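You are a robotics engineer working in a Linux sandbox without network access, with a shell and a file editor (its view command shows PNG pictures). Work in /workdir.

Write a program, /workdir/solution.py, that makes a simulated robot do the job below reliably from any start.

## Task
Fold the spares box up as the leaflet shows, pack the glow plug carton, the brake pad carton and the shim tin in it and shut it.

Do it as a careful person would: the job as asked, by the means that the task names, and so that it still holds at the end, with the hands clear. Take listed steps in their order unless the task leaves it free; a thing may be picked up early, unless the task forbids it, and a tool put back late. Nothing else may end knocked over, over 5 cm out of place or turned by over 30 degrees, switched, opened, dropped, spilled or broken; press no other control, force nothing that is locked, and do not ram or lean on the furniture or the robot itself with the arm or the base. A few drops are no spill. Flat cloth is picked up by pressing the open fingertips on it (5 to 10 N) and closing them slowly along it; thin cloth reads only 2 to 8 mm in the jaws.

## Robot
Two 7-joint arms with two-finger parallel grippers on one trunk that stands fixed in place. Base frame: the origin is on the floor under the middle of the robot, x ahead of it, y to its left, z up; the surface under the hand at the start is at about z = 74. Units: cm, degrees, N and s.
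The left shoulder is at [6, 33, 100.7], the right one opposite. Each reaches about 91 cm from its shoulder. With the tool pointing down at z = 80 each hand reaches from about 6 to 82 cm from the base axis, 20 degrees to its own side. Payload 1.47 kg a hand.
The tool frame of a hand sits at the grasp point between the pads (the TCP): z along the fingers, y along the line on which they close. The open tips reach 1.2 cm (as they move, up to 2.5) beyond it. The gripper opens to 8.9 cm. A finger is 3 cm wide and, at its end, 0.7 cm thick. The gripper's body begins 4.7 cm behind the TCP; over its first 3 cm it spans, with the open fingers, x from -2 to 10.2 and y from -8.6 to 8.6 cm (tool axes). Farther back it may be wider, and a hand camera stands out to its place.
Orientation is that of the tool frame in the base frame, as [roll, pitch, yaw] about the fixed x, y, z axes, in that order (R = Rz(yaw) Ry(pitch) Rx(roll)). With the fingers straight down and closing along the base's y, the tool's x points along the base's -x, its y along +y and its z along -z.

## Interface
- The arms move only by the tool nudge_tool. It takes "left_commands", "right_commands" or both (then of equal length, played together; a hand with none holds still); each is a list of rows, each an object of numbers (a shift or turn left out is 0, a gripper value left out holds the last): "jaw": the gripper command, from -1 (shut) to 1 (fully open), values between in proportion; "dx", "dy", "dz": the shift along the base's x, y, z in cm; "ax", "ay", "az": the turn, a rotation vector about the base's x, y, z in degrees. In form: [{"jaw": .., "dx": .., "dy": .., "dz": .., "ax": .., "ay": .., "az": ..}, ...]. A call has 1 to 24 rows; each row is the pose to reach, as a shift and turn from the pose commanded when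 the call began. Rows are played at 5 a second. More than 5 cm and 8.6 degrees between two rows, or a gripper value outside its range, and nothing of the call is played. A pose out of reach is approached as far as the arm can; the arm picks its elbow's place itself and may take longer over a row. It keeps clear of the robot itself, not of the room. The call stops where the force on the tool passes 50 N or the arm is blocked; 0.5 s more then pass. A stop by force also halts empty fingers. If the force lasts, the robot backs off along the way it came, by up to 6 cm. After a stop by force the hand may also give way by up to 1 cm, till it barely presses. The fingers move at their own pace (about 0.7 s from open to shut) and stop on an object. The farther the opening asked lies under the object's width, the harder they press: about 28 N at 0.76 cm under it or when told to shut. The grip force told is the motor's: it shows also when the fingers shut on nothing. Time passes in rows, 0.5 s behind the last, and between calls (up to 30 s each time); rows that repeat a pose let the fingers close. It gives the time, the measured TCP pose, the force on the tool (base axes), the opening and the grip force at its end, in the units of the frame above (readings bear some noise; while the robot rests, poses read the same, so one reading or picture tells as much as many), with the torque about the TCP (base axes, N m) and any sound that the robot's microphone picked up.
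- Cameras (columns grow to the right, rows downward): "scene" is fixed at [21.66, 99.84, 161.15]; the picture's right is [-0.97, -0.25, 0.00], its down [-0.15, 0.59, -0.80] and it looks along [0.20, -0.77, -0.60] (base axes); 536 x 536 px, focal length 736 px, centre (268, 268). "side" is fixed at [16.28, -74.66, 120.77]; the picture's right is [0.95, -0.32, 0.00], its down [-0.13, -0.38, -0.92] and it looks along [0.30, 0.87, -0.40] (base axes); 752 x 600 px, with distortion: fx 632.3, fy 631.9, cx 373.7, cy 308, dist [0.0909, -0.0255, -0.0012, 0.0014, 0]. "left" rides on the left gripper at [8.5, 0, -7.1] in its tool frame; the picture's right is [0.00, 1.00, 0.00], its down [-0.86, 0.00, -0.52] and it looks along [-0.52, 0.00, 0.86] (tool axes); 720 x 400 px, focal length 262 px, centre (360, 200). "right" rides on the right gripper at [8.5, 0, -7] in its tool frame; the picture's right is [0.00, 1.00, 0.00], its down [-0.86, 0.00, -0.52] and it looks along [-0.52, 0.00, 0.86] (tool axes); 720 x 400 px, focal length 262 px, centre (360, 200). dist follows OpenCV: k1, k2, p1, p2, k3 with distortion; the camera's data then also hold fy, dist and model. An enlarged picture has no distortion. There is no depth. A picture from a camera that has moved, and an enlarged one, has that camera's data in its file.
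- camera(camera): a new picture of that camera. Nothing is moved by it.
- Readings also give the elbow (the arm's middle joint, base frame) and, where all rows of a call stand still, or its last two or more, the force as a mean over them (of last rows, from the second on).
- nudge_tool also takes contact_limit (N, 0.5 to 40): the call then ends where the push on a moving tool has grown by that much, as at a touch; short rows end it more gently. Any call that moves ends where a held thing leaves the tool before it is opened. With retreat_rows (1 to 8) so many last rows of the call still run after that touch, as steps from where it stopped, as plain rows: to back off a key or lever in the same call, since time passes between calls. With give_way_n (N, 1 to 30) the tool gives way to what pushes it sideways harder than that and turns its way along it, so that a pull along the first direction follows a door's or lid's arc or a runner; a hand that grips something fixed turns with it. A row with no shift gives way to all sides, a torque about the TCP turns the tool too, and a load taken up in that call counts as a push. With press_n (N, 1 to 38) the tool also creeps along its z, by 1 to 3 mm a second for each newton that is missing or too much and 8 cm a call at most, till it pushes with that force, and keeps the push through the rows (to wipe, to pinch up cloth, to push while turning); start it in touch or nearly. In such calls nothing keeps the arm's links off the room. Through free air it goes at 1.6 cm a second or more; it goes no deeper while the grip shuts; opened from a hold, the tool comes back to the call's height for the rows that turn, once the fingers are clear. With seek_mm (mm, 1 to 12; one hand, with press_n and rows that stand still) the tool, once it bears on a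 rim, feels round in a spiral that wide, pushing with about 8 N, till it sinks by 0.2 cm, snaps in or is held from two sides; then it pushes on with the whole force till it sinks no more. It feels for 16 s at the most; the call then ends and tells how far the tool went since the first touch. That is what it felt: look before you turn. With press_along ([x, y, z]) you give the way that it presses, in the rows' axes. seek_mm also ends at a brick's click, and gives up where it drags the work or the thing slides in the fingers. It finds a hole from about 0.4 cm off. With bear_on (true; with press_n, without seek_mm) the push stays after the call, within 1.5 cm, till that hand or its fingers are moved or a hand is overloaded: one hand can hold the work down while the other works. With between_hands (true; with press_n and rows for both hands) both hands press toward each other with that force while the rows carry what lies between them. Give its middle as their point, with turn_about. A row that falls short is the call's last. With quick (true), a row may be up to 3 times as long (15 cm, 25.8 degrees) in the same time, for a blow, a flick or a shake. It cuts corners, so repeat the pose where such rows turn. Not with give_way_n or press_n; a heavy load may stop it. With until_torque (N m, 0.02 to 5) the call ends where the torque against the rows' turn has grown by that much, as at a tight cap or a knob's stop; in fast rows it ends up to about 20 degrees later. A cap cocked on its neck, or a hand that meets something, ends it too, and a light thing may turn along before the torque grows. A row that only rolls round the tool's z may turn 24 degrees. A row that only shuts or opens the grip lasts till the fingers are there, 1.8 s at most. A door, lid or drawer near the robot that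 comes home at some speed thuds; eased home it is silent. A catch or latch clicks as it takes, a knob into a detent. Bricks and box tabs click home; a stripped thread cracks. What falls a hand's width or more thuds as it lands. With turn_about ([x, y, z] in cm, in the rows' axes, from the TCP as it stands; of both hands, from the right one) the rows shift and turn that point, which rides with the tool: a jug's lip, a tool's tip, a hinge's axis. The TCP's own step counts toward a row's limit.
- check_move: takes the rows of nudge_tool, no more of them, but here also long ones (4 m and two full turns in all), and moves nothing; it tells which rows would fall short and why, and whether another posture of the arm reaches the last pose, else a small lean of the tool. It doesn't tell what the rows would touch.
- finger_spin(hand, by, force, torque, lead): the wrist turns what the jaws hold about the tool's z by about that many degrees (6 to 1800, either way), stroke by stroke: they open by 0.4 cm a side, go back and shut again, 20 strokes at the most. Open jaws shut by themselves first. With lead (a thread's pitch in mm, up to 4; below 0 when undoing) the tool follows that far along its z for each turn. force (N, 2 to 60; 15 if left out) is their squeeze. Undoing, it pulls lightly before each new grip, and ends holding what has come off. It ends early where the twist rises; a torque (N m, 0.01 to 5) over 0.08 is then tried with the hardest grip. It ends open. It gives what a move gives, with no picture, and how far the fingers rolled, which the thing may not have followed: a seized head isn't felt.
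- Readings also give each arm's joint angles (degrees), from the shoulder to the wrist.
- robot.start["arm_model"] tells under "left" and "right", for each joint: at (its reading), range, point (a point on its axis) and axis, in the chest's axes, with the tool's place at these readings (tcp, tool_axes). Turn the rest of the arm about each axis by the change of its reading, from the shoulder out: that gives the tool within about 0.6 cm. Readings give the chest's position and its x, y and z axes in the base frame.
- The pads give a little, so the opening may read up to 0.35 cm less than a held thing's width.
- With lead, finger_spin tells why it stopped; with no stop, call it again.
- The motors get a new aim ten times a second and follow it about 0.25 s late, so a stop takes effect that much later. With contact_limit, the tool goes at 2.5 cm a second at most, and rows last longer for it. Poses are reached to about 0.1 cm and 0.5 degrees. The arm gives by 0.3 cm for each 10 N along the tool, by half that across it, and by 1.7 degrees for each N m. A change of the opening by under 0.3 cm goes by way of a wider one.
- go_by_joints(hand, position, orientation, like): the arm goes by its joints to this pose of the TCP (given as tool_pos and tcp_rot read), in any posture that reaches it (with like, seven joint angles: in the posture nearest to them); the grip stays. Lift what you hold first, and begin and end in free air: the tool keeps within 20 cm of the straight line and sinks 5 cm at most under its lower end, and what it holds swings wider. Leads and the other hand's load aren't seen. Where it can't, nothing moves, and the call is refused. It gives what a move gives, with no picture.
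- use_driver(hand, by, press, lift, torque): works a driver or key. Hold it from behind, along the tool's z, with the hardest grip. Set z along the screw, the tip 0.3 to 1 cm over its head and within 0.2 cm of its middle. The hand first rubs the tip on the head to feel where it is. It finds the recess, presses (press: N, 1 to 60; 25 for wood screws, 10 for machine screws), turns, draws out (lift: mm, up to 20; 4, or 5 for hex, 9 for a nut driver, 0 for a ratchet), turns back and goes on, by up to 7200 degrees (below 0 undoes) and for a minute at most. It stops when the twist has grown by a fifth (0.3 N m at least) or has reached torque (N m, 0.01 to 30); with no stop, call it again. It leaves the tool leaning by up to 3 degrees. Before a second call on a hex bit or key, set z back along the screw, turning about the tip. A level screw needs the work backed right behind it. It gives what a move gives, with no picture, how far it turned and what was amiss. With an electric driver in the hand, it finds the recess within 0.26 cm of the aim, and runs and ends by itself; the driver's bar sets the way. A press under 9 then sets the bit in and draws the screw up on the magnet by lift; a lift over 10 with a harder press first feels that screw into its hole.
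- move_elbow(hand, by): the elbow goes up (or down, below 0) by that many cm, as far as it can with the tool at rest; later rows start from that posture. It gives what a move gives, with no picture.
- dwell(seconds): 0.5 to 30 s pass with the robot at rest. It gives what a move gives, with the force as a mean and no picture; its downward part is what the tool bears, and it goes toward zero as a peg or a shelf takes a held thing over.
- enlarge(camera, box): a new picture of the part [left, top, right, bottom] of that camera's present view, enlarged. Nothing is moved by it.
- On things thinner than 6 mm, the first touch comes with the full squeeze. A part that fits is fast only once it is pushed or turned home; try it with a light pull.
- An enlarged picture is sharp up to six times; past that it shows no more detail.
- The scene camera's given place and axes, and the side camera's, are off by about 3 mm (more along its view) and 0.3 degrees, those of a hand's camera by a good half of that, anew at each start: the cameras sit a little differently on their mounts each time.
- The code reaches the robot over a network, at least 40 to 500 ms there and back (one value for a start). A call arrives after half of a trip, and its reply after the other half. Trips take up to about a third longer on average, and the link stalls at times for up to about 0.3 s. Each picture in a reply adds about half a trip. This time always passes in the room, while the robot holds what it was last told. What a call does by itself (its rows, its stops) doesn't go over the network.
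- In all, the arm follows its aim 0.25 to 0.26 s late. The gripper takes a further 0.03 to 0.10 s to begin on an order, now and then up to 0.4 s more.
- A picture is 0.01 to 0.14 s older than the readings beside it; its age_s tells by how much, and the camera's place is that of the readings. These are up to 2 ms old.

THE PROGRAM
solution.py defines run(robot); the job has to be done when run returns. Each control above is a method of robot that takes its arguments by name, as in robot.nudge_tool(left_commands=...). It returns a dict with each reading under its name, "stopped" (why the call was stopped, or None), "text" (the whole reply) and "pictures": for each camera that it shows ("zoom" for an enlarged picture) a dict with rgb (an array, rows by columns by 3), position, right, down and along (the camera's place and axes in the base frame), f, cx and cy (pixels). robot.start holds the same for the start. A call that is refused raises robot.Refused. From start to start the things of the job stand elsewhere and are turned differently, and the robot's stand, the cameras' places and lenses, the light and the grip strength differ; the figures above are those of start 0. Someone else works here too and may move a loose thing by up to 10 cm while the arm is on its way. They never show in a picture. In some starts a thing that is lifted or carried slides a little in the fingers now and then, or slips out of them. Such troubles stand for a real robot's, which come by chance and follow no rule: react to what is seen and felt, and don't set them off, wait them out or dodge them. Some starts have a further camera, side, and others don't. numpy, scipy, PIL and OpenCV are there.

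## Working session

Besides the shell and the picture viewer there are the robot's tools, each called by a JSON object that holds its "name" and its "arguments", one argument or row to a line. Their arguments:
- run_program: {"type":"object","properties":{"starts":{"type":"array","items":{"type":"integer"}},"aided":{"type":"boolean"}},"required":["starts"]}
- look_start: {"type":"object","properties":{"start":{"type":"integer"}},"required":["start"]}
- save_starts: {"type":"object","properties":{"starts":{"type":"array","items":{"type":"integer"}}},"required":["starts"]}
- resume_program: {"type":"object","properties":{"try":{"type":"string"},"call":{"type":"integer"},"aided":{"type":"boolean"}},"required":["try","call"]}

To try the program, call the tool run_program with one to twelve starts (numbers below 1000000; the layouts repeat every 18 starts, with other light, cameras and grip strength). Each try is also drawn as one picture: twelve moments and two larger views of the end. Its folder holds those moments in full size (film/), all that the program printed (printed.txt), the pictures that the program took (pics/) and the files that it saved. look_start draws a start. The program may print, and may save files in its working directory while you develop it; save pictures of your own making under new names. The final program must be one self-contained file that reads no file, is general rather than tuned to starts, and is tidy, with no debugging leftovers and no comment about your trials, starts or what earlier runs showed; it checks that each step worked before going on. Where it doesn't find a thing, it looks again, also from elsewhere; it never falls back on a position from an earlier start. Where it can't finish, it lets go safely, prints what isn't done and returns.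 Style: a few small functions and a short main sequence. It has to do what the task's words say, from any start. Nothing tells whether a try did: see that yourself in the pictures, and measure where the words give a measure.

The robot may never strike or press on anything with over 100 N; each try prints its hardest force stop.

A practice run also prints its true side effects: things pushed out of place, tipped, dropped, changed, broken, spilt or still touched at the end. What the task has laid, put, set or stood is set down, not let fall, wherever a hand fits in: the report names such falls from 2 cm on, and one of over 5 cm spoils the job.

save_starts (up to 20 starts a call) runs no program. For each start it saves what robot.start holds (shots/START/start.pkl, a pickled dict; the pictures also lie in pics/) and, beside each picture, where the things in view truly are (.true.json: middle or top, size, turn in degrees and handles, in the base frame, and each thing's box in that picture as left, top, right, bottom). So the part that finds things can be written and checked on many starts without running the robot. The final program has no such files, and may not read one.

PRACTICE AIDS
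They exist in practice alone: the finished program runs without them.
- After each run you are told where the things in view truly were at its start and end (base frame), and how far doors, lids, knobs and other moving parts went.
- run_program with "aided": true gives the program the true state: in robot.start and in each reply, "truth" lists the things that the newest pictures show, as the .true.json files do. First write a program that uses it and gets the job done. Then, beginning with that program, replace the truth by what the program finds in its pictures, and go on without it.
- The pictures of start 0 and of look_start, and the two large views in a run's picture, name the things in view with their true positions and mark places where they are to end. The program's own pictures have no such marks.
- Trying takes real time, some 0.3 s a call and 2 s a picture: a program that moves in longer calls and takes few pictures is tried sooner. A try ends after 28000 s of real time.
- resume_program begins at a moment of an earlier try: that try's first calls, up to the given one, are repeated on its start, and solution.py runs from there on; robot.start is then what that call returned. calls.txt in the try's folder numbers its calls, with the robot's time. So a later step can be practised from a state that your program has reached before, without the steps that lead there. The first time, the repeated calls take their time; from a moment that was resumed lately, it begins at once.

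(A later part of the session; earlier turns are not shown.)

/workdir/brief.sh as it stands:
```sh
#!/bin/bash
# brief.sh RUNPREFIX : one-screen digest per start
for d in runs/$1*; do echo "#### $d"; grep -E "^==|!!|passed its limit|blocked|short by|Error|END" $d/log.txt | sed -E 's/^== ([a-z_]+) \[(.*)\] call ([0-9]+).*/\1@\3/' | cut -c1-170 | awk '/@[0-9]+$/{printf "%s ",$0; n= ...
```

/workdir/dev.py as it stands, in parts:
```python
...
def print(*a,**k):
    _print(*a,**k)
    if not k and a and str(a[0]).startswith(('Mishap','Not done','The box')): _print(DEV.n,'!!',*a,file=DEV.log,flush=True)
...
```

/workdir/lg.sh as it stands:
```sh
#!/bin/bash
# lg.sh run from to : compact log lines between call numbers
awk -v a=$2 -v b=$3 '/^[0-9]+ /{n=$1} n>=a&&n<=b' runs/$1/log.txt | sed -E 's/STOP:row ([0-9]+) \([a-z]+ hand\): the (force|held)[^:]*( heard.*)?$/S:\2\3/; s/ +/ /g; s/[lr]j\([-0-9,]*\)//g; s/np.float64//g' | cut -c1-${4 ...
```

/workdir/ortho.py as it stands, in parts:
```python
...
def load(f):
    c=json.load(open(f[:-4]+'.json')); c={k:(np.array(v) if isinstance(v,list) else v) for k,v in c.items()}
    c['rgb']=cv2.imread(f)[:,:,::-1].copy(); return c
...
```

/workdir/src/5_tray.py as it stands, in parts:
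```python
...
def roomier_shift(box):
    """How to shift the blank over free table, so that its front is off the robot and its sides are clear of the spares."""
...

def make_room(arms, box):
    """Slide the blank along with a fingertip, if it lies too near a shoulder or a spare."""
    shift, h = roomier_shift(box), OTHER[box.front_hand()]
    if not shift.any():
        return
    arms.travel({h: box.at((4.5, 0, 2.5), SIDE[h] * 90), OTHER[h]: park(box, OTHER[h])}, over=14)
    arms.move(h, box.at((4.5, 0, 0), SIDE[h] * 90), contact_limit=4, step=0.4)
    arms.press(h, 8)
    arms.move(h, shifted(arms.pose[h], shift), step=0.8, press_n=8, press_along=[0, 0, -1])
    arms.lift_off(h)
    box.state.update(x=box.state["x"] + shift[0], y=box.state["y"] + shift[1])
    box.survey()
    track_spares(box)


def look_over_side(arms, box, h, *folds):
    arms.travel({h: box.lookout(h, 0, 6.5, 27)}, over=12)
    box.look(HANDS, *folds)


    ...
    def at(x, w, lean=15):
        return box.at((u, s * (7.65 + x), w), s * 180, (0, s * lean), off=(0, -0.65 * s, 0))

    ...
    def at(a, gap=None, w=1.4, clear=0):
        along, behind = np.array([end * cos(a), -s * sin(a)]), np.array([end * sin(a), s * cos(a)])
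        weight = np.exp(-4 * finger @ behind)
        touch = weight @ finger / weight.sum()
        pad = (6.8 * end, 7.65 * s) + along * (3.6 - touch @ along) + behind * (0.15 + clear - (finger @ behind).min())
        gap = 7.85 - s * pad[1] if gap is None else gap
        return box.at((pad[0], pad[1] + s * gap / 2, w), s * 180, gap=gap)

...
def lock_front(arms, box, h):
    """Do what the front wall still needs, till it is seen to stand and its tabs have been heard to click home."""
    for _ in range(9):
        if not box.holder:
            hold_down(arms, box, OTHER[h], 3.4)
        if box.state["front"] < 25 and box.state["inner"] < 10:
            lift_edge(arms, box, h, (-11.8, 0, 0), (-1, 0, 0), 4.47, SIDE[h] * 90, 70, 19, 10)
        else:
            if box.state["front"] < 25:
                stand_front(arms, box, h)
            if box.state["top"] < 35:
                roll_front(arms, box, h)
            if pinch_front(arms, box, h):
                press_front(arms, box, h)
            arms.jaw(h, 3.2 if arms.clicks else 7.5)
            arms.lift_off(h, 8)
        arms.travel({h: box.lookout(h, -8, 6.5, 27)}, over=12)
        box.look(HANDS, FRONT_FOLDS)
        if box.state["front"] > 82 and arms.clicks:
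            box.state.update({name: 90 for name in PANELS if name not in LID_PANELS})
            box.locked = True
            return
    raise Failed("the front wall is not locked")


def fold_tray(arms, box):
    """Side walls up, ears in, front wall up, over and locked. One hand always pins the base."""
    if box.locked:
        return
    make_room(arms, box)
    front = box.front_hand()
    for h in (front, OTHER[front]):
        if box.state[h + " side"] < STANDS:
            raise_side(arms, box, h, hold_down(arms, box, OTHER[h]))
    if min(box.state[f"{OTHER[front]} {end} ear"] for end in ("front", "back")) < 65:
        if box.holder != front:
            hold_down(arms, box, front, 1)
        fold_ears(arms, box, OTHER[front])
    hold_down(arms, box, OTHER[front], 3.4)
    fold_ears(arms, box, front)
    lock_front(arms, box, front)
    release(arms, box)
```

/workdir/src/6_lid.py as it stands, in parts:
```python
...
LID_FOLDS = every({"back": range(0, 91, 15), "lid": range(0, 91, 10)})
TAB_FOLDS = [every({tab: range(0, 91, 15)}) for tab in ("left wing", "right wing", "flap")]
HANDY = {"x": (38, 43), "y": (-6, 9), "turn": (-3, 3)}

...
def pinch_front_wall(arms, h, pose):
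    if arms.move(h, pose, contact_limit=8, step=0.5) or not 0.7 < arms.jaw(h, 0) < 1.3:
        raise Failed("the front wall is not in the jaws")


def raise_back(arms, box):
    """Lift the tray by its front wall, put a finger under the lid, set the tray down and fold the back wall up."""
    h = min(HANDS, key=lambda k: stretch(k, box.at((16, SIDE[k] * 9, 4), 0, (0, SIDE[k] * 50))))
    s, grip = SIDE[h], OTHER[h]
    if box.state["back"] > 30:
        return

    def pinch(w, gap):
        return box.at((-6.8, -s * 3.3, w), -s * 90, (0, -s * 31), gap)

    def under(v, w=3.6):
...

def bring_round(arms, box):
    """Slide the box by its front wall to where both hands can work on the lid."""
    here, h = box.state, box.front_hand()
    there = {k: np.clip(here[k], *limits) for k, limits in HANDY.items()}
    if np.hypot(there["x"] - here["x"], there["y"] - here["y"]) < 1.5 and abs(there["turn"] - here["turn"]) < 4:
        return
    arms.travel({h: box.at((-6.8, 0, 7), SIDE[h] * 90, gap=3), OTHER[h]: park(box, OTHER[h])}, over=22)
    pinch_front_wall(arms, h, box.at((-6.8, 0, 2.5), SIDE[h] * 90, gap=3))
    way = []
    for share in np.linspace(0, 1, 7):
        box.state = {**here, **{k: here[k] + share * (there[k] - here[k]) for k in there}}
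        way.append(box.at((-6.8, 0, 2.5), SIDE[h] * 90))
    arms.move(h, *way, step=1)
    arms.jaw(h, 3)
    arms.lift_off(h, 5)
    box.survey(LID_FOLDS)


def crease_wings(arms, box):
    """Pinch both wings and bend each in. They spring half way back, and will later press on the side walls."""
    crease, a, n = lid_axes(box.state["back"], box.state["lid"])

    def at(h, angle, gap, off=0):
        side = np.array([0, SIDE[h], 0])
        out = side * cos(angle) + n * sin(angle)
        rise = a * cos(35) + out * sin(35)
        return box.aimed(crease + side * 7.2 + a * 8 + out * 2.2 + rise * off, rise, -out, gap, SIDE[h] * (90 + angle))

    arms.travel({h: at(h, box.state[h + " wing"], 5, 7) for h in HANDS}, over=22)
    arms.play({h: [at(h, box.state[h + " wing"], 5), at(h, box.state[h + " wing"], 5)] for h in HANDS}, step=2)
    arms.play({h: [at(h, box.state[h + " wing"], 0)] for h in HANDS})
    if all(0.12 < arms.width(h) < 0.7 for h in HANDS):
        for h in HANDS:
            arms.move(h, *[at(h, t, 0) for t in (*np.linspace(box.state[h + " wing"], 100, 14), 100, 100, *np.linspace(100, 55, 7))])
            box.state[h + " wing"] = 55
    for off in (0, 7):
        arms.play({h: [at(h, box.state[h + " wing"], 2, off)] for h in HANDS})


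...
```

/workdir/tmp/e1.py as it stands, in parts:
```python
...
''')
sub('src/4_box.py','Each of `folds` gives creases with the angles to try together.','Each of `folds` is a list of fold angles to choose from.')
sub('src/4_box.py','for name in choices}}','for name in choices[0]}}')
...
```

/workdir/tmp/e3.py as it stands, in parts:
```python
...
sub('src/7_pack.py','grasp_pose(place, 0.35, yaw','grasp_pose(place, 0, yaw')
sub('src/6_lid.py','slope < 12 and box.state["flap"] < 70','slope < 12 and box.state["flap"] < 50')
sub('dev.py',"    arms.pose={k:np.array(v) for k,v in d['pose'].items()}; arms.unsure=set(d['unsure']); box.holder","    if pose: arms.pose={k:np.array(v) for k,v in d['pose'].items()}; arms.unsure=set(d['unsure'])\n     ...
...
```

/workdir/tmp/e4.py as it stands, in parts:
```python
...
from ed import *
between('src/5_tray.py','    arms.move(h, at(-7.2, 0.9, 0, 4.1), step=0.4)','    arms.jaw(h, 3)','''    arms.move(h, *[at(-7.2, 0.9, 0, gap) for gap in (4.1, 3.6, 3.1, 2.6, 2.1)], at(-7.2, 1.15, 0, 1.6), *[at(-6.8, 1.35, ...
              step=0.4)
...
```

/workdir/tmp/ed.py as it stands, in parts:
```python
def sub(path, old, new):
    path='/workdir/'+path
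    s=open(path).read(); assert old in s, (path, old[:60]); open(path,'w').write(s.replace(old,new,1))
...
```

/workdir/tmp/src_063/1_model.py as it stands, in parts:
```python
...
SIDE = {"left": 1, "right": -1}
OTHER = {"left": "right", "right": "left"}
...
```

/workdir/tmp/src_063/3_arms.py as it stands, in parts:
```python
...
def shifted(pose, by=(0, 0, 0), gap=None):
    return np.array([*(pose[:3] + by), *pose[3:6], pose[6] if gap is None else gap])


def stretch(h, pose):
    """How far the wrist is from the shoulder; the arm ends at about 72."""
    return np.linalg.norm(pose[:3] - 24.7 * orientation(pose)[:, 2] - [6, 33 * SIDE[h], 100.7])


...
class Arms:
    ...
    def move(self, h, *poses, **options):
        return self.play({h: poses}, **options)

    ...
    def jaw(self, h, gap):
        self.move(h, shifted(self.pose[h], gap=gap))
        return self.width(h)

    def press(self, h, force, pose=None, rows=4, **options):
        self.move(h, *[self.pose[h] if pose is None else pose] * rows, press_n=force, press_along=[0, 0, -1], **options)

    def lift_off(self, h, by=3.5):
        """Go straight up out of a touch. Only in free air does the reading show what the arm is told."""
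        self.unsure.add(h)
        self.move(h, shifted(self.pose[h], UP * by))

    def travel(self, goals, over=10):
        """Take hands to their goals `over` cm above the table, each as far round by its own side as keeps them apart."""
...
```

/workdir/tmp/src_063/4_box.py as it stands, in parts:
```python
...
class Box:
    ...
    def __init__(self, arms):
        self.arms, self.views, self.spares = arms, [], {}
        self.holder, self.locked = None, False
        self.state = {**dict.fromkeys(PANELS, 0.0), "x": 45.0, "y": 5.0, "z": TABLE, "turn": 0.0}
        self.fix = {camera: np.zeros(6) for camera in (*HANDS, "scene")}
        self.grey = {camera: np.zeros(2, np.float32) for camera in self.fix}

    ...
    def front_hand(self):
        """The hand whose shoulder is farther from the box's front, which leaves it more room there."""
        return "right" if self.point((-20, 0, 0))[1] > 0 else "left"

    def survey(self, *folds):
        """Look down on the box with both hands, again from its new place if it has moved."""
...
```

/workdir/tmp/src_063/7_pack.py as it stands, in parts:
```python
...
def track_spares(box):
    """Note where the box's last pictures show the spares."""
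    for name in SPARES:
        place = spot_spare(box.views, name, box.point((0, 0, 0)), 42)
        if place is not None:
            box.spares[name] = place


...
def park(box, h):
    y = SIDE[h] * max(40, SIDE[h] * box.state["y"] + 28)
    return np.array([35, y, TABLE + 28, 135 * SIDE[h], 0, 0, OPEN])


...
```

```bash
cd /workdir; ./brief.sh 064 | grep -v "packed and shut" | grep -v "^$" | sed -E 's/hold_down@/h/g; s/raise_side@/s/g; s/fold_ears@/e/g; s/pack_spare@/p/g; s/END.*WT/WT/; s/hand out of reach, approached as far as the arm can: row [0-9]+//' | cut -c1-230 | awk '/^####/{n=0} {n++; if(n<12)print}'; ./lg.sh 064_start1042 160 240 140 | grep -vE "^[0-9]+ pack l"
```

```text
#### runs/064_start1027
h16 s26 h43 s54 e73 h87 e98 lock_front@112 
125 stand_front r(-17.9,-0.8,5.1)w0.63    right  (row 16: the arm would meet the other arm; short by 0.5 cm and
125 !! Mishap: a place is out of reach
127 let_go r(-18.3,-1.0,9.4)    right  (row 4: the arm would meet the other arm; short by 1.1 cm and 0.0 degrees
130 rest r(-18.3,-1.0,9.3)    right  (row 1: the arm would meet the other arm; short by 3.3 cm and 0.0 degrees) 
h144 e154 lock_front@154 raise_back@185 pack@204 p204 p217 p230 bring_round@243 crease_wings@252 lower_lid@264 crease_flap@277 tuck_flap@288 press_lid@300 
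WT=89 IW=90 FW=90 BW=91 LID=90 RW=86 LW=86 FL=89
#### runs/064_start1029
h8 s18 h35 s46 e65 h78 e89 lock_front@102 raise_back@143 pack@162 p162 p175 p188 bring_round@201 crease_wings@210 lower_lid@222 crease_flap@235 tuck_flap@246 press_lid@259 
WT=88 IW=91 FW=90 BW=91 LID=90 LW=86 RW=86 FL=90
#### runs/064_start1031
h16 s26 h44 s55 e73 h86 e97 lock_front@110 raise_back@152 pack@171 p171 p184 p197 p206 bring_round@219 crease_wings@219 lower_lid@231 crease_flap@244 tuck_flap@255 press_lid@267 
WT=89 IW=91 FW=90 BW=91 LID=90 LW=86 RW=86 FL=89
#### runs/064_start1034
h8 s18 h36 s47 e66 h79 e90 lock_front@103 raise_back@147 pack@166 p166 p179 p192 bring_round@205 crease_wings@214 lower_lid@226 crease_flap@239 tuck_flap@250 press_lid@261 
WT=89 IW=91 FW=91 BW=91 LID=90 RW=86 LW=86 FL=89
#### runs/064_start1035
h8 s18 h35 s46 e64 h77 e88 lock_front@101 raise_back@145 pack@164 p164 p177 p190 bring_round@203 crease_wings@212 lower_lid@224 crease_flap@237 tuck_flap@248 press_lid@260 
WT=88 IW=93 FW=91 BW=90 LID=89 RW=86 LW=86 FL=89
#### runs/064_start1037
h16 s26 h43 s54 e72 h85 e96 lock_front@109 raise_back@151 pack@170 p170 p184 p201 p213 bring_round@226 crease_wings@235 lower_lid@247 crease_flap@260 
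264 crease_flap r(-8.7,0.1,13.1)    right  (row 8: the arm would meet the other arm; short by 0.3 cm and 0.0 deg
264 !! Mishap: a place is out of reach
crease_flap@273 tuck_flap@284 press_lid@295 
WT=90 IW=89 BW=88 LID=91 RW=87 LW=87 FL=89
#### runs/064_start1038
h8 s18 h47 s58 e78 h91 e102 lock_front@115 raise_back@159 
160 raise_back l(-0.8,11.1,15.4)w6.37 r(0.6,-12.2,12.7)w5.06    right  (row 4: the arm would meet the robot's bo
160 !! Mishap: a place is out of reach
163 let_go r(0.6,-12.2,10.5)w5.06    right  (row 6: the arm would meet the robot's body; short by 0.7 cm and 0.0
raise_back@170 pack@189 p189 p203 p217 bring_round@230 crease_wings@239 
240 crease_wings l(16.7,13.5,20.4)w5.05 r(15.2,-13.0,20.9)w5.00    right  (row 6: joint 3, 6 at its end (1 is at
240 !! Mishap: a place is out of reach
242 let_go r(15.2,-13.3,21.1)    right  (row 1: joint 3, 6 at its end (1 is at the shoulder); short by 0.7 cm an
crease_wings@247 lower_lid@259 crease_flap@272 tuck_flap@283 press_lid@294 
WT=89 IW=90 FW=91 BW=91 LID=91 RW=86 LW=86 FL=89
#### runs/064_start1039
h8 s18 h35 s46 e65 h78 e89 lock_front@102 raise_back@144 pack@163 p163 p172 p185 p199 bring_round@212 crease_wings@221 lower_lid@233 crease_flap@246 tuck_flap@257 press_lid@269 
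WT=89 IW=90 FW=90 BW=91 LID=90 LW=87 RW=87 FL=90
#### runs/064_start1040
h8 s18 h35 s46 e78 h91 e102 lock_front@115 raise_back@159 pack@178 p178 p192 p205 bring_round@218 crease_wings@227 lower_lid@239 crease_flap@252 tuck_flap@263 press_lid@274 
WT=88 IW=92 FW=90 BW=91 LID=90 LW=86 RW=86 FL=89
#### runs/064_start1041
h8 s18 h36 s47 e65 h78 e89 lock_front@102 raise_back@143 pack@162 p162 p175 p188 bring_round@201 crease_wings@210 lower_lid@222 crease_flap@235 tuck_flap@246 press_lid@258 
WT=89 IW=91 FW=91 BW=91 LID=90 LW=86 RW=86 FL=90
#### runs/064_start1042
h8 s18 h37 s48 e66 h80 e91 lock_front@104 raise_back@146 pack@165 p165 p179 p192 p198 p204 p210 p216 p222 p228 p234 
240 !! Mishap: not all is packed
pack@247 p247 p258 p264 p270 p276 p282 p288 p294 p300 p306 
312 !! Mishap: not all is packed
pack@319 p319 p325 p331 p337 p343 p349 p355 p361 
365 pack_spare l(14.7,10.6,3.7) BW=35  FAR74  left  (row 12: the arm is stretched; short by 0.2 cm and 3.0 degr
366 pack_spare l(14.6,10.6,3.6)   FAR74  left  (row 1: the arm is stretched; short by 0.4 cm and 2.0 degrees) [[
366 !! Mishap: a place is out of reach
367 let_go l(14.6,10.7,4.2)   FAR75  left  (row 1: the arm is stretched; short by 0.8 cm and 0.0 degrees) [[15, 
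369 rest l(14.5,10.7,7.1)   FAR74  left  (row 1: the arm is stretched; short by 1.0 cm and 0.0 degrees) [[16, 76
#### runs/064_start1043
h8 s18 h35 s46 e64 h77 e88 lock_front@101 raise_back@148 pack@167 p167 p180 p193 bring_round@208 crease_wings@217 lower_lid@229 crease_flap@242 tuck_flap@253 press_lid@265 
WT=89 IW=90 FW=90 LID=90 LW=86 BW=89 RW=86 FL=88
160 raise_back r(6.0,-24.2,16.0) 
161 raise_back l(-6.8,3.3,2.0)w2.97 WT=88 
162 raise_back l(-6.7,3.3,8.0) 
163 raise_back l(4.1,10.4,26.4)w8.86 r(3.9,-10.5,26.5)w8.87 LID=19 
165 LOOK14 err(-0.06,0.11,-0.2) BW=45/46 LID=19/19 agree [0.99, 0.96] 0.5s
== pack [] call 165 t=359.5
 spares glow err(-0.12,0.21,1) brak err(0.27,0.15,1) shim err(-0.10,-0.10,-57)
== pack_spare ['glow plug carton'] call 165 t=359.5
166 pack_spare r(-14.0,-31.7,26.7) 
 plan (0, (189.69746284484864), 0)
167 pack_spare l(-14.1,17.3,10.4)w7.39 
168 pack_spare l(-14.1,17.2,6.4) 
 spot glow err(-0.10,0.02,1)
170 pack_spare l(-13.9,17.2,2.8) 
171 pack_spare l(-13.9,17.2,0.8) 
172 pack_spare l(-13.9,17.2,0.3)w5.19 
173 pack_spare l(-1.4,-3.9,5.5)w5.19 
174 pack_spare l(-1.4,-3.9,0.6)w5.19 S:force
175 pack_spare l(-1.4,-3.9,0.7)w6.11 
176 pack_spare l(-1.5,-3.9,8.8) 
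179 LOOK15 err(-0.09,0.14,-0.1) BW=45/46 LID=19/19 agree [0.99, 0.96] 0.5s
 spares brak err(0.29,0.16,2) shim err(-0.04,-0.16,-60) glow err(-0.15,-0.12,-0)
== pack_spare ['brake pad carton'] call 179 t=390.6
180 pack_spare r(-14.2,-31.6,26.7) 
 plan (0, (256.7693923950195), -8)
181 pack_spare l(14.0,15.7,23.0)w7.92 
182 pack_spare l(16.1,16.9,6.9)w7.78 
 spot brak err(-0.00,-0.04,-1)
184 pack_spare l(15.7,16.5,3.0) 
185 pack_spare l(15.6,16.5,0.9) 
186 pack_spare l(15.6,16.4,0.1)w0.00 
187 pack_spare l(15.6,16.4,0.1)w0.79 
188 pack_spare l(15.6,16.4,8.2) 
192 LOOK16 err(-0.10,0.13,-0.2) BW=45/46 LID=19/19 agree [0.97, 0.97] 0.5s
 spares shim err(-0.05,-0.17,-16) glow err(-0.06,0.13,2) brak err(0.46,-0.22,-4)
== pack_spare ['brake pad carton'] call 192 t=417.8
193 pack_spare r(-14.1,-31.6,26.6) 
 plan (0, (68.64818572998047), 24)
194 pack_spare l(13.8,11.2,6.8)w7.79 
 spot False
198 LOOK17 err(-0.09,0.13,-0.1) BW=45/46 LID=19/19 agree [0.96, 0.98] 0.4s
 spares shim err(-0.00,-0.22,78) glow err(-0.07,0.16,3) brak err(0.37,-0.24,-7)
== pack_spare ['brake pad carton'] call 198 t=430.0
199 pack_spare r(-14.1,-31.6,26.6) 
 plan (0, (65.68922424316406), 24)
200 pack_spare l(13.6,11.1,7.0)w7.83 
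 spot False
204 LOOK18 err(-0.08,0.13,-0.1) BW=45/46 LID=19/19 agree [0.97, 0.97] 0.4s
 spares shim err(-0.09,-0.10,-57) glow err(-0.08,-0.17,-0) brak err(0.50,-0.26,-5)
== pack_spare ['brake pad carton'] call 204 t=442.0
205 pack_spare r(-14.2,-31.7,26.7) 
 plan (0, (68.35147857666016), 24)
206 pack_spare l(13.9,11.0,6.9)w7.76 
 spot False
210 LOOK19 err(-0.08,0.10,0.0) BW=45/46 LID=19/19 agree [0.95, 0.97] 0.4s
 spares shim err(-0.03,-0.15,-43) glow err(-0.10,-0.11,-0) brak err(0.28,-0.06,-4)
== pack_spare ['brake pad carton'] call 210 t=453.8
211 pack_spare r(-14.3,-31.5,26.6) 
 plan (0, (68.60455474853518), 24)
212 pack_spare l(13.5,11.3,6.9)w7.80 
 spot False
216 LOOK20 err(-0.09,0.15,-0.2) BW=45/46 LID=19/19 agree [0.97, 0.97] 0.4s
 spares shim err(-0.10,-0.11,-57) glow err(-0.16,0.14,-0) brak err(0.28,-0.17,-5)
== pack_spare ['brake pad carton'] call 216 t=467.2
217 pack_spare r(-14.1,-31.7,26.7) 
 plan (0, (68.18442382812498), 24)
218 pack_spare l(13.6,11.3,6.8)w7.75 
 spot False
222 LOOK21 err(-0.09,0.14,-0.1) BW=45/46 LID=19/19 agree [0.96, 0.98] 0.5s
 spares shim err(-0.11,-0.11,-56) glow err(-0.04,0.17,-0) brak err(0.36,-0.09,-3)
== pack_spare ['brake pad carton'] call 222 t=479.1
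223 pack_spare r(-14.3,-31.7,26.7) 
 plan (0, (70.27449035644531), 24)
224 pack_spare l(13.7,11.3,7.1)w7.74 
 spot False
228 LOOK22 err(-0.10,0.15,-0.1) BW=45/46 LID=19/19 agree [0.97, 0.97] 0.4s
 spares shim err(-0.03,-0.12,-60) glow err(-0.06,0.10,3) brak err(0.34,-0.11,-3)
== pack_spare ['brake pad carton'] call 228 t=490.8
229 pack_spare r(-14.0,-31.6,26.8) 
 plan (0, (69.54890899658204), 24)
230 pack_spare l(13.8,11.2,7.1)w7.78 
 spot False
234 LOOK23 err(-0.08,0.11,-0.1) BW=45/46 LID=19/19 agree [0.96, 0.98] 0.7s
 spares shim err(-0.03,-0.19,63) glow err(-0.07,0.18,3) brak err(0.29,-0.13,-4)
== pack_spare ['brake pad carton'] call 234 t=502.5
235 pack_spare r(-14.1,-31.5,26.7) 
 plan (0, (68.8120178222656), 24)
236 pack_spare l(13.6,11.4,6.9)w7.80 
 spot False
240 LOOK24 err(-0.08,0.16,-0.1) BW=45/46 LID=19/19 agree [0.96, 0.97] 0.4s
240 !! Mishap: not all is packed
```

```bash
cd /workdir; ls runs/064_start1042/*.pkl | sed 's/.*\///' | tr '\n' ' ' | cut -c1-900; python3 - <<'E'
import pickle,numpy as np,cv2
from PIL import Image
ims=[]
for f in ('look16','spot195'):
    d=pickle.load(open(f'/workdir/runs/064_start1042/{f}.pkl','rb'))
    for c,p,s in d['pics']: ims.append(p['rgb'])
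    t=d['truth']['brake pad carton']; print(t, d['truth']['spares box'])
ims.append(np.zeros_like(ims[0]))
Image.fromarray(np.vstack([np.hstack(ims[:2]),np.hstack(ims[2:4])])).save('/workdir/tmp/a.png')
E
./lg.sh 064_start1042 355 400 150 | grep -vE "^[0-9]+ pack l" | head -50
```

```text
look01.pkl look02.pkl look03.pkl look04.pkl look05.pkl look06.pkl look07.pkl look08.pkl look09.pkl look10.pkl look11.pkl look12.pkl look13.pkl look14.pkl look15.pkl look16.pkl look17.pkl look18.pkl look19.pkl look20.pkl look21.pkl look22.pkl look23.pkl look24.pkl look25.pkl look26.pkl look27.pkl look28.pkl look29.pkl look30.pkl look31.pkl look32.pkl look33.pkl look34.pkl look35.pkl look36.pkl look37.pkl look38.pkl look39.pkl look40.pkl look41.pkl look42.pkl look43.pkl look44.pkl look45.pkl look46.pkl look47.pkl look48.pkl look49.pkl look50.pkl look51.pkl look52.pkl look53.pkl look54.pkl mark008_hold_down.pkl mark018_raise_side.pkl mark037_hold_down.pkl mark048_raise_side.pkl mark066_fold_ears.pkl mark080_hold_down.pkl mark091_fold_ears.pkl mark104_lock_front.pkl mark146_raise_back.pkl mark165_pack.pkl mark165_pack_spare.pkl mark179_pack_spare.pkl mark192_pack_spare.pkl mark198_pack_spare
{'name': 'brake pad carton', 'centre': [62.4, 2.5, 74.9], 'size': [5.6, 3.6, 1.8], 'yaw': 163.0, 'tilt': 0, 'foot_top_z': [74.0, 75.8]} {'name': 'spares box', 'centre': [49.3, -8.6, 74.1], 'size': [15.3, 14.3, 0.3], 'yaw': -90.0, 'tilt': 0, 'foot_top_z': [74.0, 74.3]}
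{'name': 'brake pad carton', 'centre': [62.4, 2.5, 74.9], 'size': [5.6, 3.6, 1.8], 'yaw': 163.0, 'tilt': 0, 'foot_top_z': [74.0, 75.8]} {'name': 'spares box', 'centre': [49.3, -8.6, 74.1], 'size': [15.3, 14.3, 0.3], 'yaw': -90.0, 'tilt': 0, 'foot_top_z': [74.0, 74.3]}
355 LOOK42 err(-0.04,0.09,-0.2) BW=42/43 LID=19/18 agree [0.96, 0.99] 0.5s
 spares shim err(-0.06,-0.10,-55) glow err(-0.05,0.15,0) brak err(0.09,-1.22,-50)
== pack_spare ['brake pad carton'] call 355 t=736.6
356 pack_spare r(-14.3,-31.1,26.6) 
 plan (1, (117.85429352521896), 16)
357 pack_spare l(14.1,9.8,6.3)w5.79 BW=40 box(48.3, -9.0, 2.0, 0) 
 spot False
361 LOOK43 err(-0.09,0.13,-0.5) BW=40/40 LID=18/18 agree [0.96, 0.99] 0.4s
 spares shim err(-0.07,-0.09,77) glow err(-0.14,0.21,2) brak err(-0.57,-0.89,-87)
== pack_spare ['brake pad carton'] call 361 t=748.9
362 pack_spare r(-14.0,-30.8,26.7) 
 plan (1, (81.05087661743164), 24)
363 pack_spare l(14.1,10.1,6.4)w5.78 BW=27 LID=14 box(44.5, -12.3, 10.0, 1) 
 spot brak err(-0.18,-0.11,12)
365 pack_spare l(14.7,10.6,3.7) BW=35 FAR74 left hand out of reach, approached as far as the arm can: row 12 (row 12: the arm is stretched; short by 0
366 pack_spare l(14.6,10.6,3.6) FAR74 left hand out of reach, approached as far as the arm can: row 1 (row 1: the arm is stretched; short by 0.4 cm an
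366 !! Mishap: a place is out of reach
367 let_go l(14.6,10.7,4.2) FAR75 left hand out of reach, approached as far as the arm can: row 1 (row 1: the arm is stretched; short by 0.8 cm and 0.
368 let_go r(-14.0,-30.8,27.7) 
369 rest l(14.5,10.7,7.1) FAR74 left hand out of reach, approached as far as the arm can: row 1 (row 1: the arm is stretched; short by 1.0 cm and 0.0 
370 rest [[-65, 34, 93, 102, -34, 82, -56], [-135, 52, 140, 136, -30, 88, -27]]
371 rest [[-65, 34, 93, 102, -34, 82, -56], [-65, 33, 93, 102, -34, 82, -56]]
372 attempt l(4.0,10.5,26.5)w8.87 r(4.0,-10.5,26.5) 
374 LOOK44 err(-0.03,0.04,0.1) BW=34/35 LID=14/14 agree [0.96, 1.0] 1.0s
375 attempt l(4.0,10.5,26.5) r(4.0,-10.5,26.5) 
377 LOOK45 err(-0.01,0.13,-0.2) BW=35/35 LID=13/14 agree [0.98, 1.0] 0.5s
== pack [] call 377 t=775.2
 spares shim err(-0.07,-0.10,52) glow err(-0.01,0.02,0) brak err(-0.77,-0.72,82)
== pack_spare ['brake pad carton'] call 377 t=775.2
378 pack_spare r(-14.2,-26.0,26.6) 
 plan (1, (250.11782550811768), -24)
379 pack_spare l(18.9,10.6,22.1)w5.89 
380 pack_spare l(19.7,10.7,6.6)w5.79 
 spot brak err(-0.10,-0.10,-1)
382 pack_spare l(20.1,11.0,3.7) FAR75 left hand out of reach, approached as far as the arm can: row 12 (row 12: the arm is stretched; short by 0.2 cm 
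383 pack_spare l(20.0,11.1,3.6) FAR75 left hand out of reach, approached as far as the arm can: row 1 (row 1: the arm is stretched; short by 0.4 cm an
383 !! Mishap: a place is out of reach
384 let_go l(20.1,11.2,4.2) FAR75 left hand out of reach, approached as far as the arm can: row 1 (row 1: the arm is stretched; short by 0.8 cm and 0.
385 let_go r(-14.1,-26.0,27.7) 
386 rest l(19.9,11.2,6.2) FAR74 left hand out of reach, approached as far as the arm can: row 1 (row 1: the arm is stretched; short by 2.0 cm and 0.0 
387 rest [[-65, 34, 93, 102, -34, 82, -56], [-132, 54, 138, 136, -32, 90, -24]]
388 rest [[-65, 34, 93, 102, -34, 82, -56], [-65, 34, 93, 102, -34, 82, -56]]
389 attempt l(4.1,10.5,26.6)w8.87 r(4.0,-10.5,26.4) 
391 LOOK46 err(-0.02,0.10,-0.1) BW=35/35 LID=13/14 agree [0.98, 1.0] 0.4s
== pack [] call 391 t=804.4
 spares shim err(0.01,-0.09,-38) glow err(-0.00,0.06,-0)
392 search_spare l(-0.5,53.1,26.6) r(-0.1,-23.0,24.5) 
395 search_spare l(0.1,23.0,24.5) r(-14.1,-26.0,26.6) 
== pack_spare ['brake pad carton'] call 397 t=813.6
398 pack_spare r(-14.1,-26.0,26.6) 
```

View /workdir/tmp/a.png

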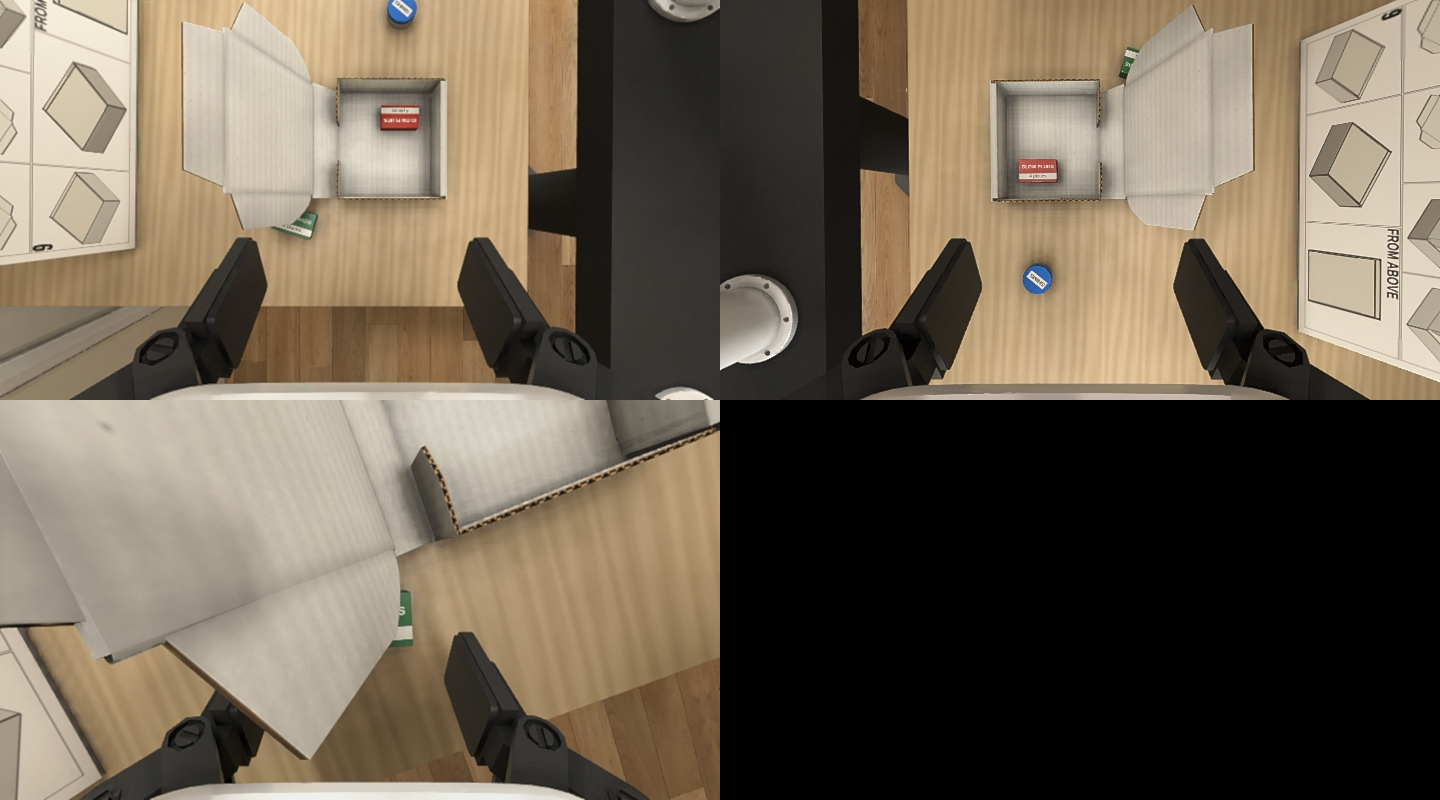

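```bash
cd /workdir; grep -H " shift" runs/06[34]*/log.txt | grep -v "\[0. 0. 0.\]" | sed 's/runs\///'; grep -h -B3 -A1 "meet the other" runs/064_start1027/log.txt | head -6 | cut -c1-270;  grep -h "box(" runs/064_start1027/log.txt | head -3 | cut -c1-120; grep -h -B1 "meet the other" runs/064_start1037/log.txt | head -3 | cut -c1-270; ./lg.sh 064_start1039 163 174 110;  ./lg.sh 064_start1037 184 214 110 | grep -v "pack l"; ./lg.sh 064_start1031 197 208 110
```

```text
063_start1009/log.txt:  shift [ 6. -9.  0.]
063_start1009/log.txt:  shift [ 1.5 -7.5  0. ]
063_start1013/log.txt:  shift [3. 0. 0.]
063_start1019/log.txt:  shift [ 4.5 -1.5  0. ]
064_start1027/log.txt:  shift [ 6. -9.  0.]
064_start1027/log.txt:  shift [ 3. -3.  0.]
064_start1031/log.txt:  shift [3. 0. 0.]
064_start1037/log.txt:  shift [ 4.5 -1.5  0. ]
121 lift_edge r(-17.8,0.1,4.5) WT=20 IW=2  
122 lock_front r(-8.0,-9.4,15.7)w8.86   
124 LOOK12 err(0.04,0.03,0.5) FW=1/-0 WT=5/20 IW=18/2 agree [0.94, 0.97] 0.2s
125 stand_front r(-17.9,-0.8,5.1)w0.63    right hand out of reach, approached as far as the arm can: row 16 (row 16: the arm would meet the other arm; short by 0.5 cm and 3.0 degrees) [[-66, 67, 75, 129, -44, 54, -84], [38, 45, 46, 93, -44, 60, 123]]
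125 !! Mishap: a place is out of reach
126 let_go r(-17.9,-0.8,5.0)w1.84   
12 make_room l(14.4,-4.5,0.2)F(-2,1,7)  box(39.5, 16.2, -31.0, 0)  
33 lift_edge r(2.0,-11.1,2.8)F(0,-13,7) RS=43 box(39.7, 16.4, -31.0, 0)  
50 hold_down r(1.0,-2.6,1.0)F(1,-5,15)  box(39.6, 16.6, -31.0, 0)  
263 backed l(8.1,0.5,2.3)  box(34.8, 9.3, -3.0, 0)  
264 crease_flap r(-8.7,0.1,13.1)    right hand out of reach, approached as far as the arm can: row 8 (row 8: the arm would meet the other arm; short by 0.3 cm and 0.0 degrees) [[57, 13, -30, 139, 51, 32, -109], [-5, 28, 71, 115, -14, 62, -15]]
163 LOOK14 err(-0.13,-0.14,-0.1) BW=44/46 LID=20/19 agree [0.99, 1.0] 0.3s
== pack [] call 163 t=340.9
 spares glow err(0.00,0.03,-1) brak err(-0.03,0.10,-2) shim err(0.10,-1.04,-40)
== pack_spare ['glow plug carton'] call 163 t=340.9
164 pack_spare r(-26.8,-27.5,26.6) 
 plan (0, (71.06712341308594), 0)
165 pack_spare l(7.1,20.3,6.3)w7.37 
 spot glow err(0.07,0.05,-0)
167 pack_spare l(7.5,20.3,2.6) 
168 pack_spare l(7.7,20.2,1.7)F(1,0,2) S:force
169 pack_spare l(7.4,20.2,9.7) 
170 pack l(4.1,10.6,26.5)w8.68 r(4.1,-10.5,26.6) 
172 LOOK15 err(-0.15,-0.15,-0.1) BW=44/46 LID=20/19 agree [0.99, 0.99] 0.5s
 spares brak err(0.00,-0.05,-1) shim err(0.01,-1.05,-75) glow err(-0.02,-0.00,2)
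== pack_spare ['glow plug carton'] call 172 t=358.2
173 pack_spare r(-27.0,-27.5,26.7) 
 plan (0, (73.80937194824219), 16)
174 pack_spare l(10.5,15.9,6.8)w7.39 
 spot glow err(0.08,0.01,0)
184 LOOK16 err(-0.05,0.05,0.5) BW=45/46 LID=20/20 agree [1.0, 0.99] 0.4s
 spares brak err(2.71,-0.35,73) shim err(0.11,-0.37,-61) glow err(-0.04,0.09,2)
== pack_spare ['brake pad carton'] call 184 t=467.7
185 pack_spare r(-0.0,-52.8,26.6) 
 plan (0, (90.1594066619873), 0)
186 pack_spare l(24.7,19.2,6.4)w7.78 
 spot brak err(0.10,0.13,0)
 plan (0, (197.2851276397705), 0)
188 pack_spare l(22.2,19.1,10.5) 
189 pack_spare l(22.1,19.2,6.5) 
 spot brak err(-0.08,0.12,0)
191 pack_spare l(21.9,19.4,3.0) 
192 pack_spare l(22.0,19.3,1.1) 
193 pack_spare l(22.0,19.3,0.6)w5.60 
194 pack_spare l(-1.2,11.6,5.6)w5.60 
195 pack_spare l(-1.3,3.9,5.7)w5.60 
196 pack_spare l(-1.2,3.9,0.9)w5.60 S:force
197 pack_spare l(-1.2,3.9,1.0)w6.46 
198 pack_spare l(-1.3,4.0,8.8) 
201 LOOK17 err(-0.04,0.04,0.5) BW=45/46 LID=20/20 agree [1.0, 0.99] 0.6s
 spares shim err(0.16,-0.29,-73) glow err(-0.02,0.04,4) brak err(0.02,0.25,-0)
== pack_spare ['shim tin'] call 201 t=510.2
202 pack_spare l(-6.5,27.6,26.7) 
 plan (0, -105.0, 0)
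203 pack_spare r(4.0,-24.7,5.8)w6.33 
 spot shim err(0.06,-0.27,-80)
205 pack_spare r(4.1,-24.6,2.6) 
206 pack_spare r(4.1,-24.7,0.6) 
207 pack_spare r(4.1,-24.7,0.3)w4.09 
208 pack_spare r(3.0,-2.7,5.5) S:held
209 pack_spare r(3.3,-2.9,5.4)w0.81 
210 pack_spare r(3.1,-3.1,13.5) 
213 LOOK18 err(-0.05,0.06,0.4) BW=45/46 LID=20/20 agree [0.99, 0.99] 0.4s
 spares glow err(-0.04,0.02,0) brak err(-0.03,0.26,-0) shim err(0.09,-0.04,-76)
== pack_spare ['shim tin'] call 213 t=537.3
214 pack_spare l(-6.5,27.5,26.7) 
 plan (0, -105.0, 0)
197 LOOK17 err(-0.19,-0.03,-0.1) BW=45/46 LID=20/20 agree [0.97, 1.0] 0.4s
 spares shim err(-0.10,-0.30,-29) glow err(-0.13,-0.22,-0) brak err(-0.09,-0.14,-1)
== pack_spare ['shim tin'] call 197 t=425.6
198 pack_spare l(-4.0,43.4,26.7)w8.68 
 plan (0, -105.0, 0)
199 pack_spare r(-6.7,-24.6,6.3)w6.28 
 spot shim err(-0.08,-0.29,-8)
201 pack_spare r(-6.5,-24.2,2.6) 
202 pack_spare r(-6.4,-24.2,1.8)F(1,0,2) S:force
203 pack_spare r(-6.8,-24.1,9.9) 
204 pack l(3.9,10.4,26.6)w8.68 r(4.2,-10.5,26.2)w8.86 
206 LOOK18 err(-0.16,0.02,-0.2) BW=45/46 LID=20/20 agree [0.97, 1.0] 0.4s
 spares glow err(-0.10,-0.25,0) brak err(-0.08,0.12,1) shim err(-0.43,-0.46,7)
== pack_spare ['shim tin'] call 206 t=441.5
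207 pack_spare l(-4.2,43.4,26.6)w8.68 
 plan (0, -105.0, 0)
208 pack_spare r(-12.0,-26.4,6.1)w6.23 
 spot shim err(-0.12,-0.47,0)
```

```bash
cd /workdir; python3 - <<'E'
import sys; sys.path.insert(0,'/workdir/tmp')
from ed import sub, between
s=open('src/5_tray.py').read()
a=s.index('def make_room'); b=s.index('def look_over_side')
s=s[:a]+'''def make_room(arms, box):
    """Slide the blank along with a fingertip, as long as it lies too near the robot or a spare."""
    for _ in range(3):
        shift, h = roomier_shift(box), OTHER[box.front_hand()]
        if not shift.any():
            return
        arms.travel({h: box.at((4.5, 0, 2.5), SIDE[h] * 90), OTHER[h]: park(box, OTHER[h])}, over=14)
        arms.move(h, box.at((4.5, 0, 0), SIDE[h] * 90), contact_limit=4, step=0.4)
        arms.press(h, 8)
        arms.move(h, shifted(arms.pose[h], shift), step=0.8, press_n=8, press_along=[0, 0, -1])
        arms.lift_off(h)
        box.state.update(x=box.state["x"] + shift[0], y=box.state["y"] + shift[1])
        box.survey()
        track_spares(box)


'''+s[b:]
s=s.replace('''            box.locked = True
''','''            box.folded_at = dict(box.state)
''').replace('if box.locked:','if box.folded_at:')
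open('src/5_tray.py','w').write(s)
sub('src/4_box.py','self.holder, self.locked = None, False','self.holder = self.folded_at = None')
s=open('src/6_lid.py').read()
a=s.index('def bring_round'); b=s.index('def crease_wings')
s=s[:a]+'''def on_the_way(box, there, steps):
    """The box's states from its place to this one."""
    return [{**box.state, **{k: box.state[k] + share * (there[k] - box.state[k]) for k in there}} for share in np.linspace(0, 1, steps)]


def slide_box(arms, box, there):
    """Take the box by its front wall and slide it to this place."""
    h = box.front_hand()
    arms.travel({h: box.at((-6.8, 0, 7), SIDE[h] * 90, gap=3), OTHER[h]: park(box, OTHER[h])}, over=22)
    pinch_front_wall(arms, h, box.at((-6.8, 0, 2.5), SIDE[h] * 90, gap=3))
    way = []
    for box.state in on_the_way(box, there, 7):
        way.append(box.at((-6.8, 0, 2.5), SIDE[h] * 90))
    arms.move(h, *way, step=1)
    arms.jaw(h, 3)
    arms.lift_off(h, 5)
    box.survey(LID_FOLDS)


def bring_round(arms, box):
    """Slide the box to where both hands can work on the lid."""
    for _ in range(2):
        there = {k: np.clip(box.state[k], *limits) for k, limits in HANDY.items()}
        if np.hypot(there["x"] - box.state["x"], there["y"] - box.state["y"]) > 1.5 or abs(there["turn"] - box.state["turn"]) > 4:
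            slide_box(arms, box, there)


'''+s[b:]
s=s.replace('HANDY = {"x": (38, 43), "y": (-6, 9)','HANDY = {"x": (40.5, 42.5), "y": (-6, 8)')
s=s.replace('key=lambda k: stretch(k, box.at((16, SIDE[k] * 9, 4), 0, (0, SIDE[k] * 50))))','key=lambda k: abs(stretch(k, box.at((16, SIDE[k] * 9, 4), 0, (0, SIDE[k] * 50))) - 48))')
open('src/6_lid.py','w').write(s)
E
grep -h "plan (" runs/06[034]*/log.txt | sed -E 's/.*\(([01]), .*, (-?[0-9]+)\)/\1 \2/' | sort | uniq -c
```

```text
      1 0 -16
      2 0 -24
      2 0 -8
    102 0 0
     13 0 16
     16 0 24
      2 0 8
      1 1 -24
      1 1 0
      1 1 16
      1 1 24
```

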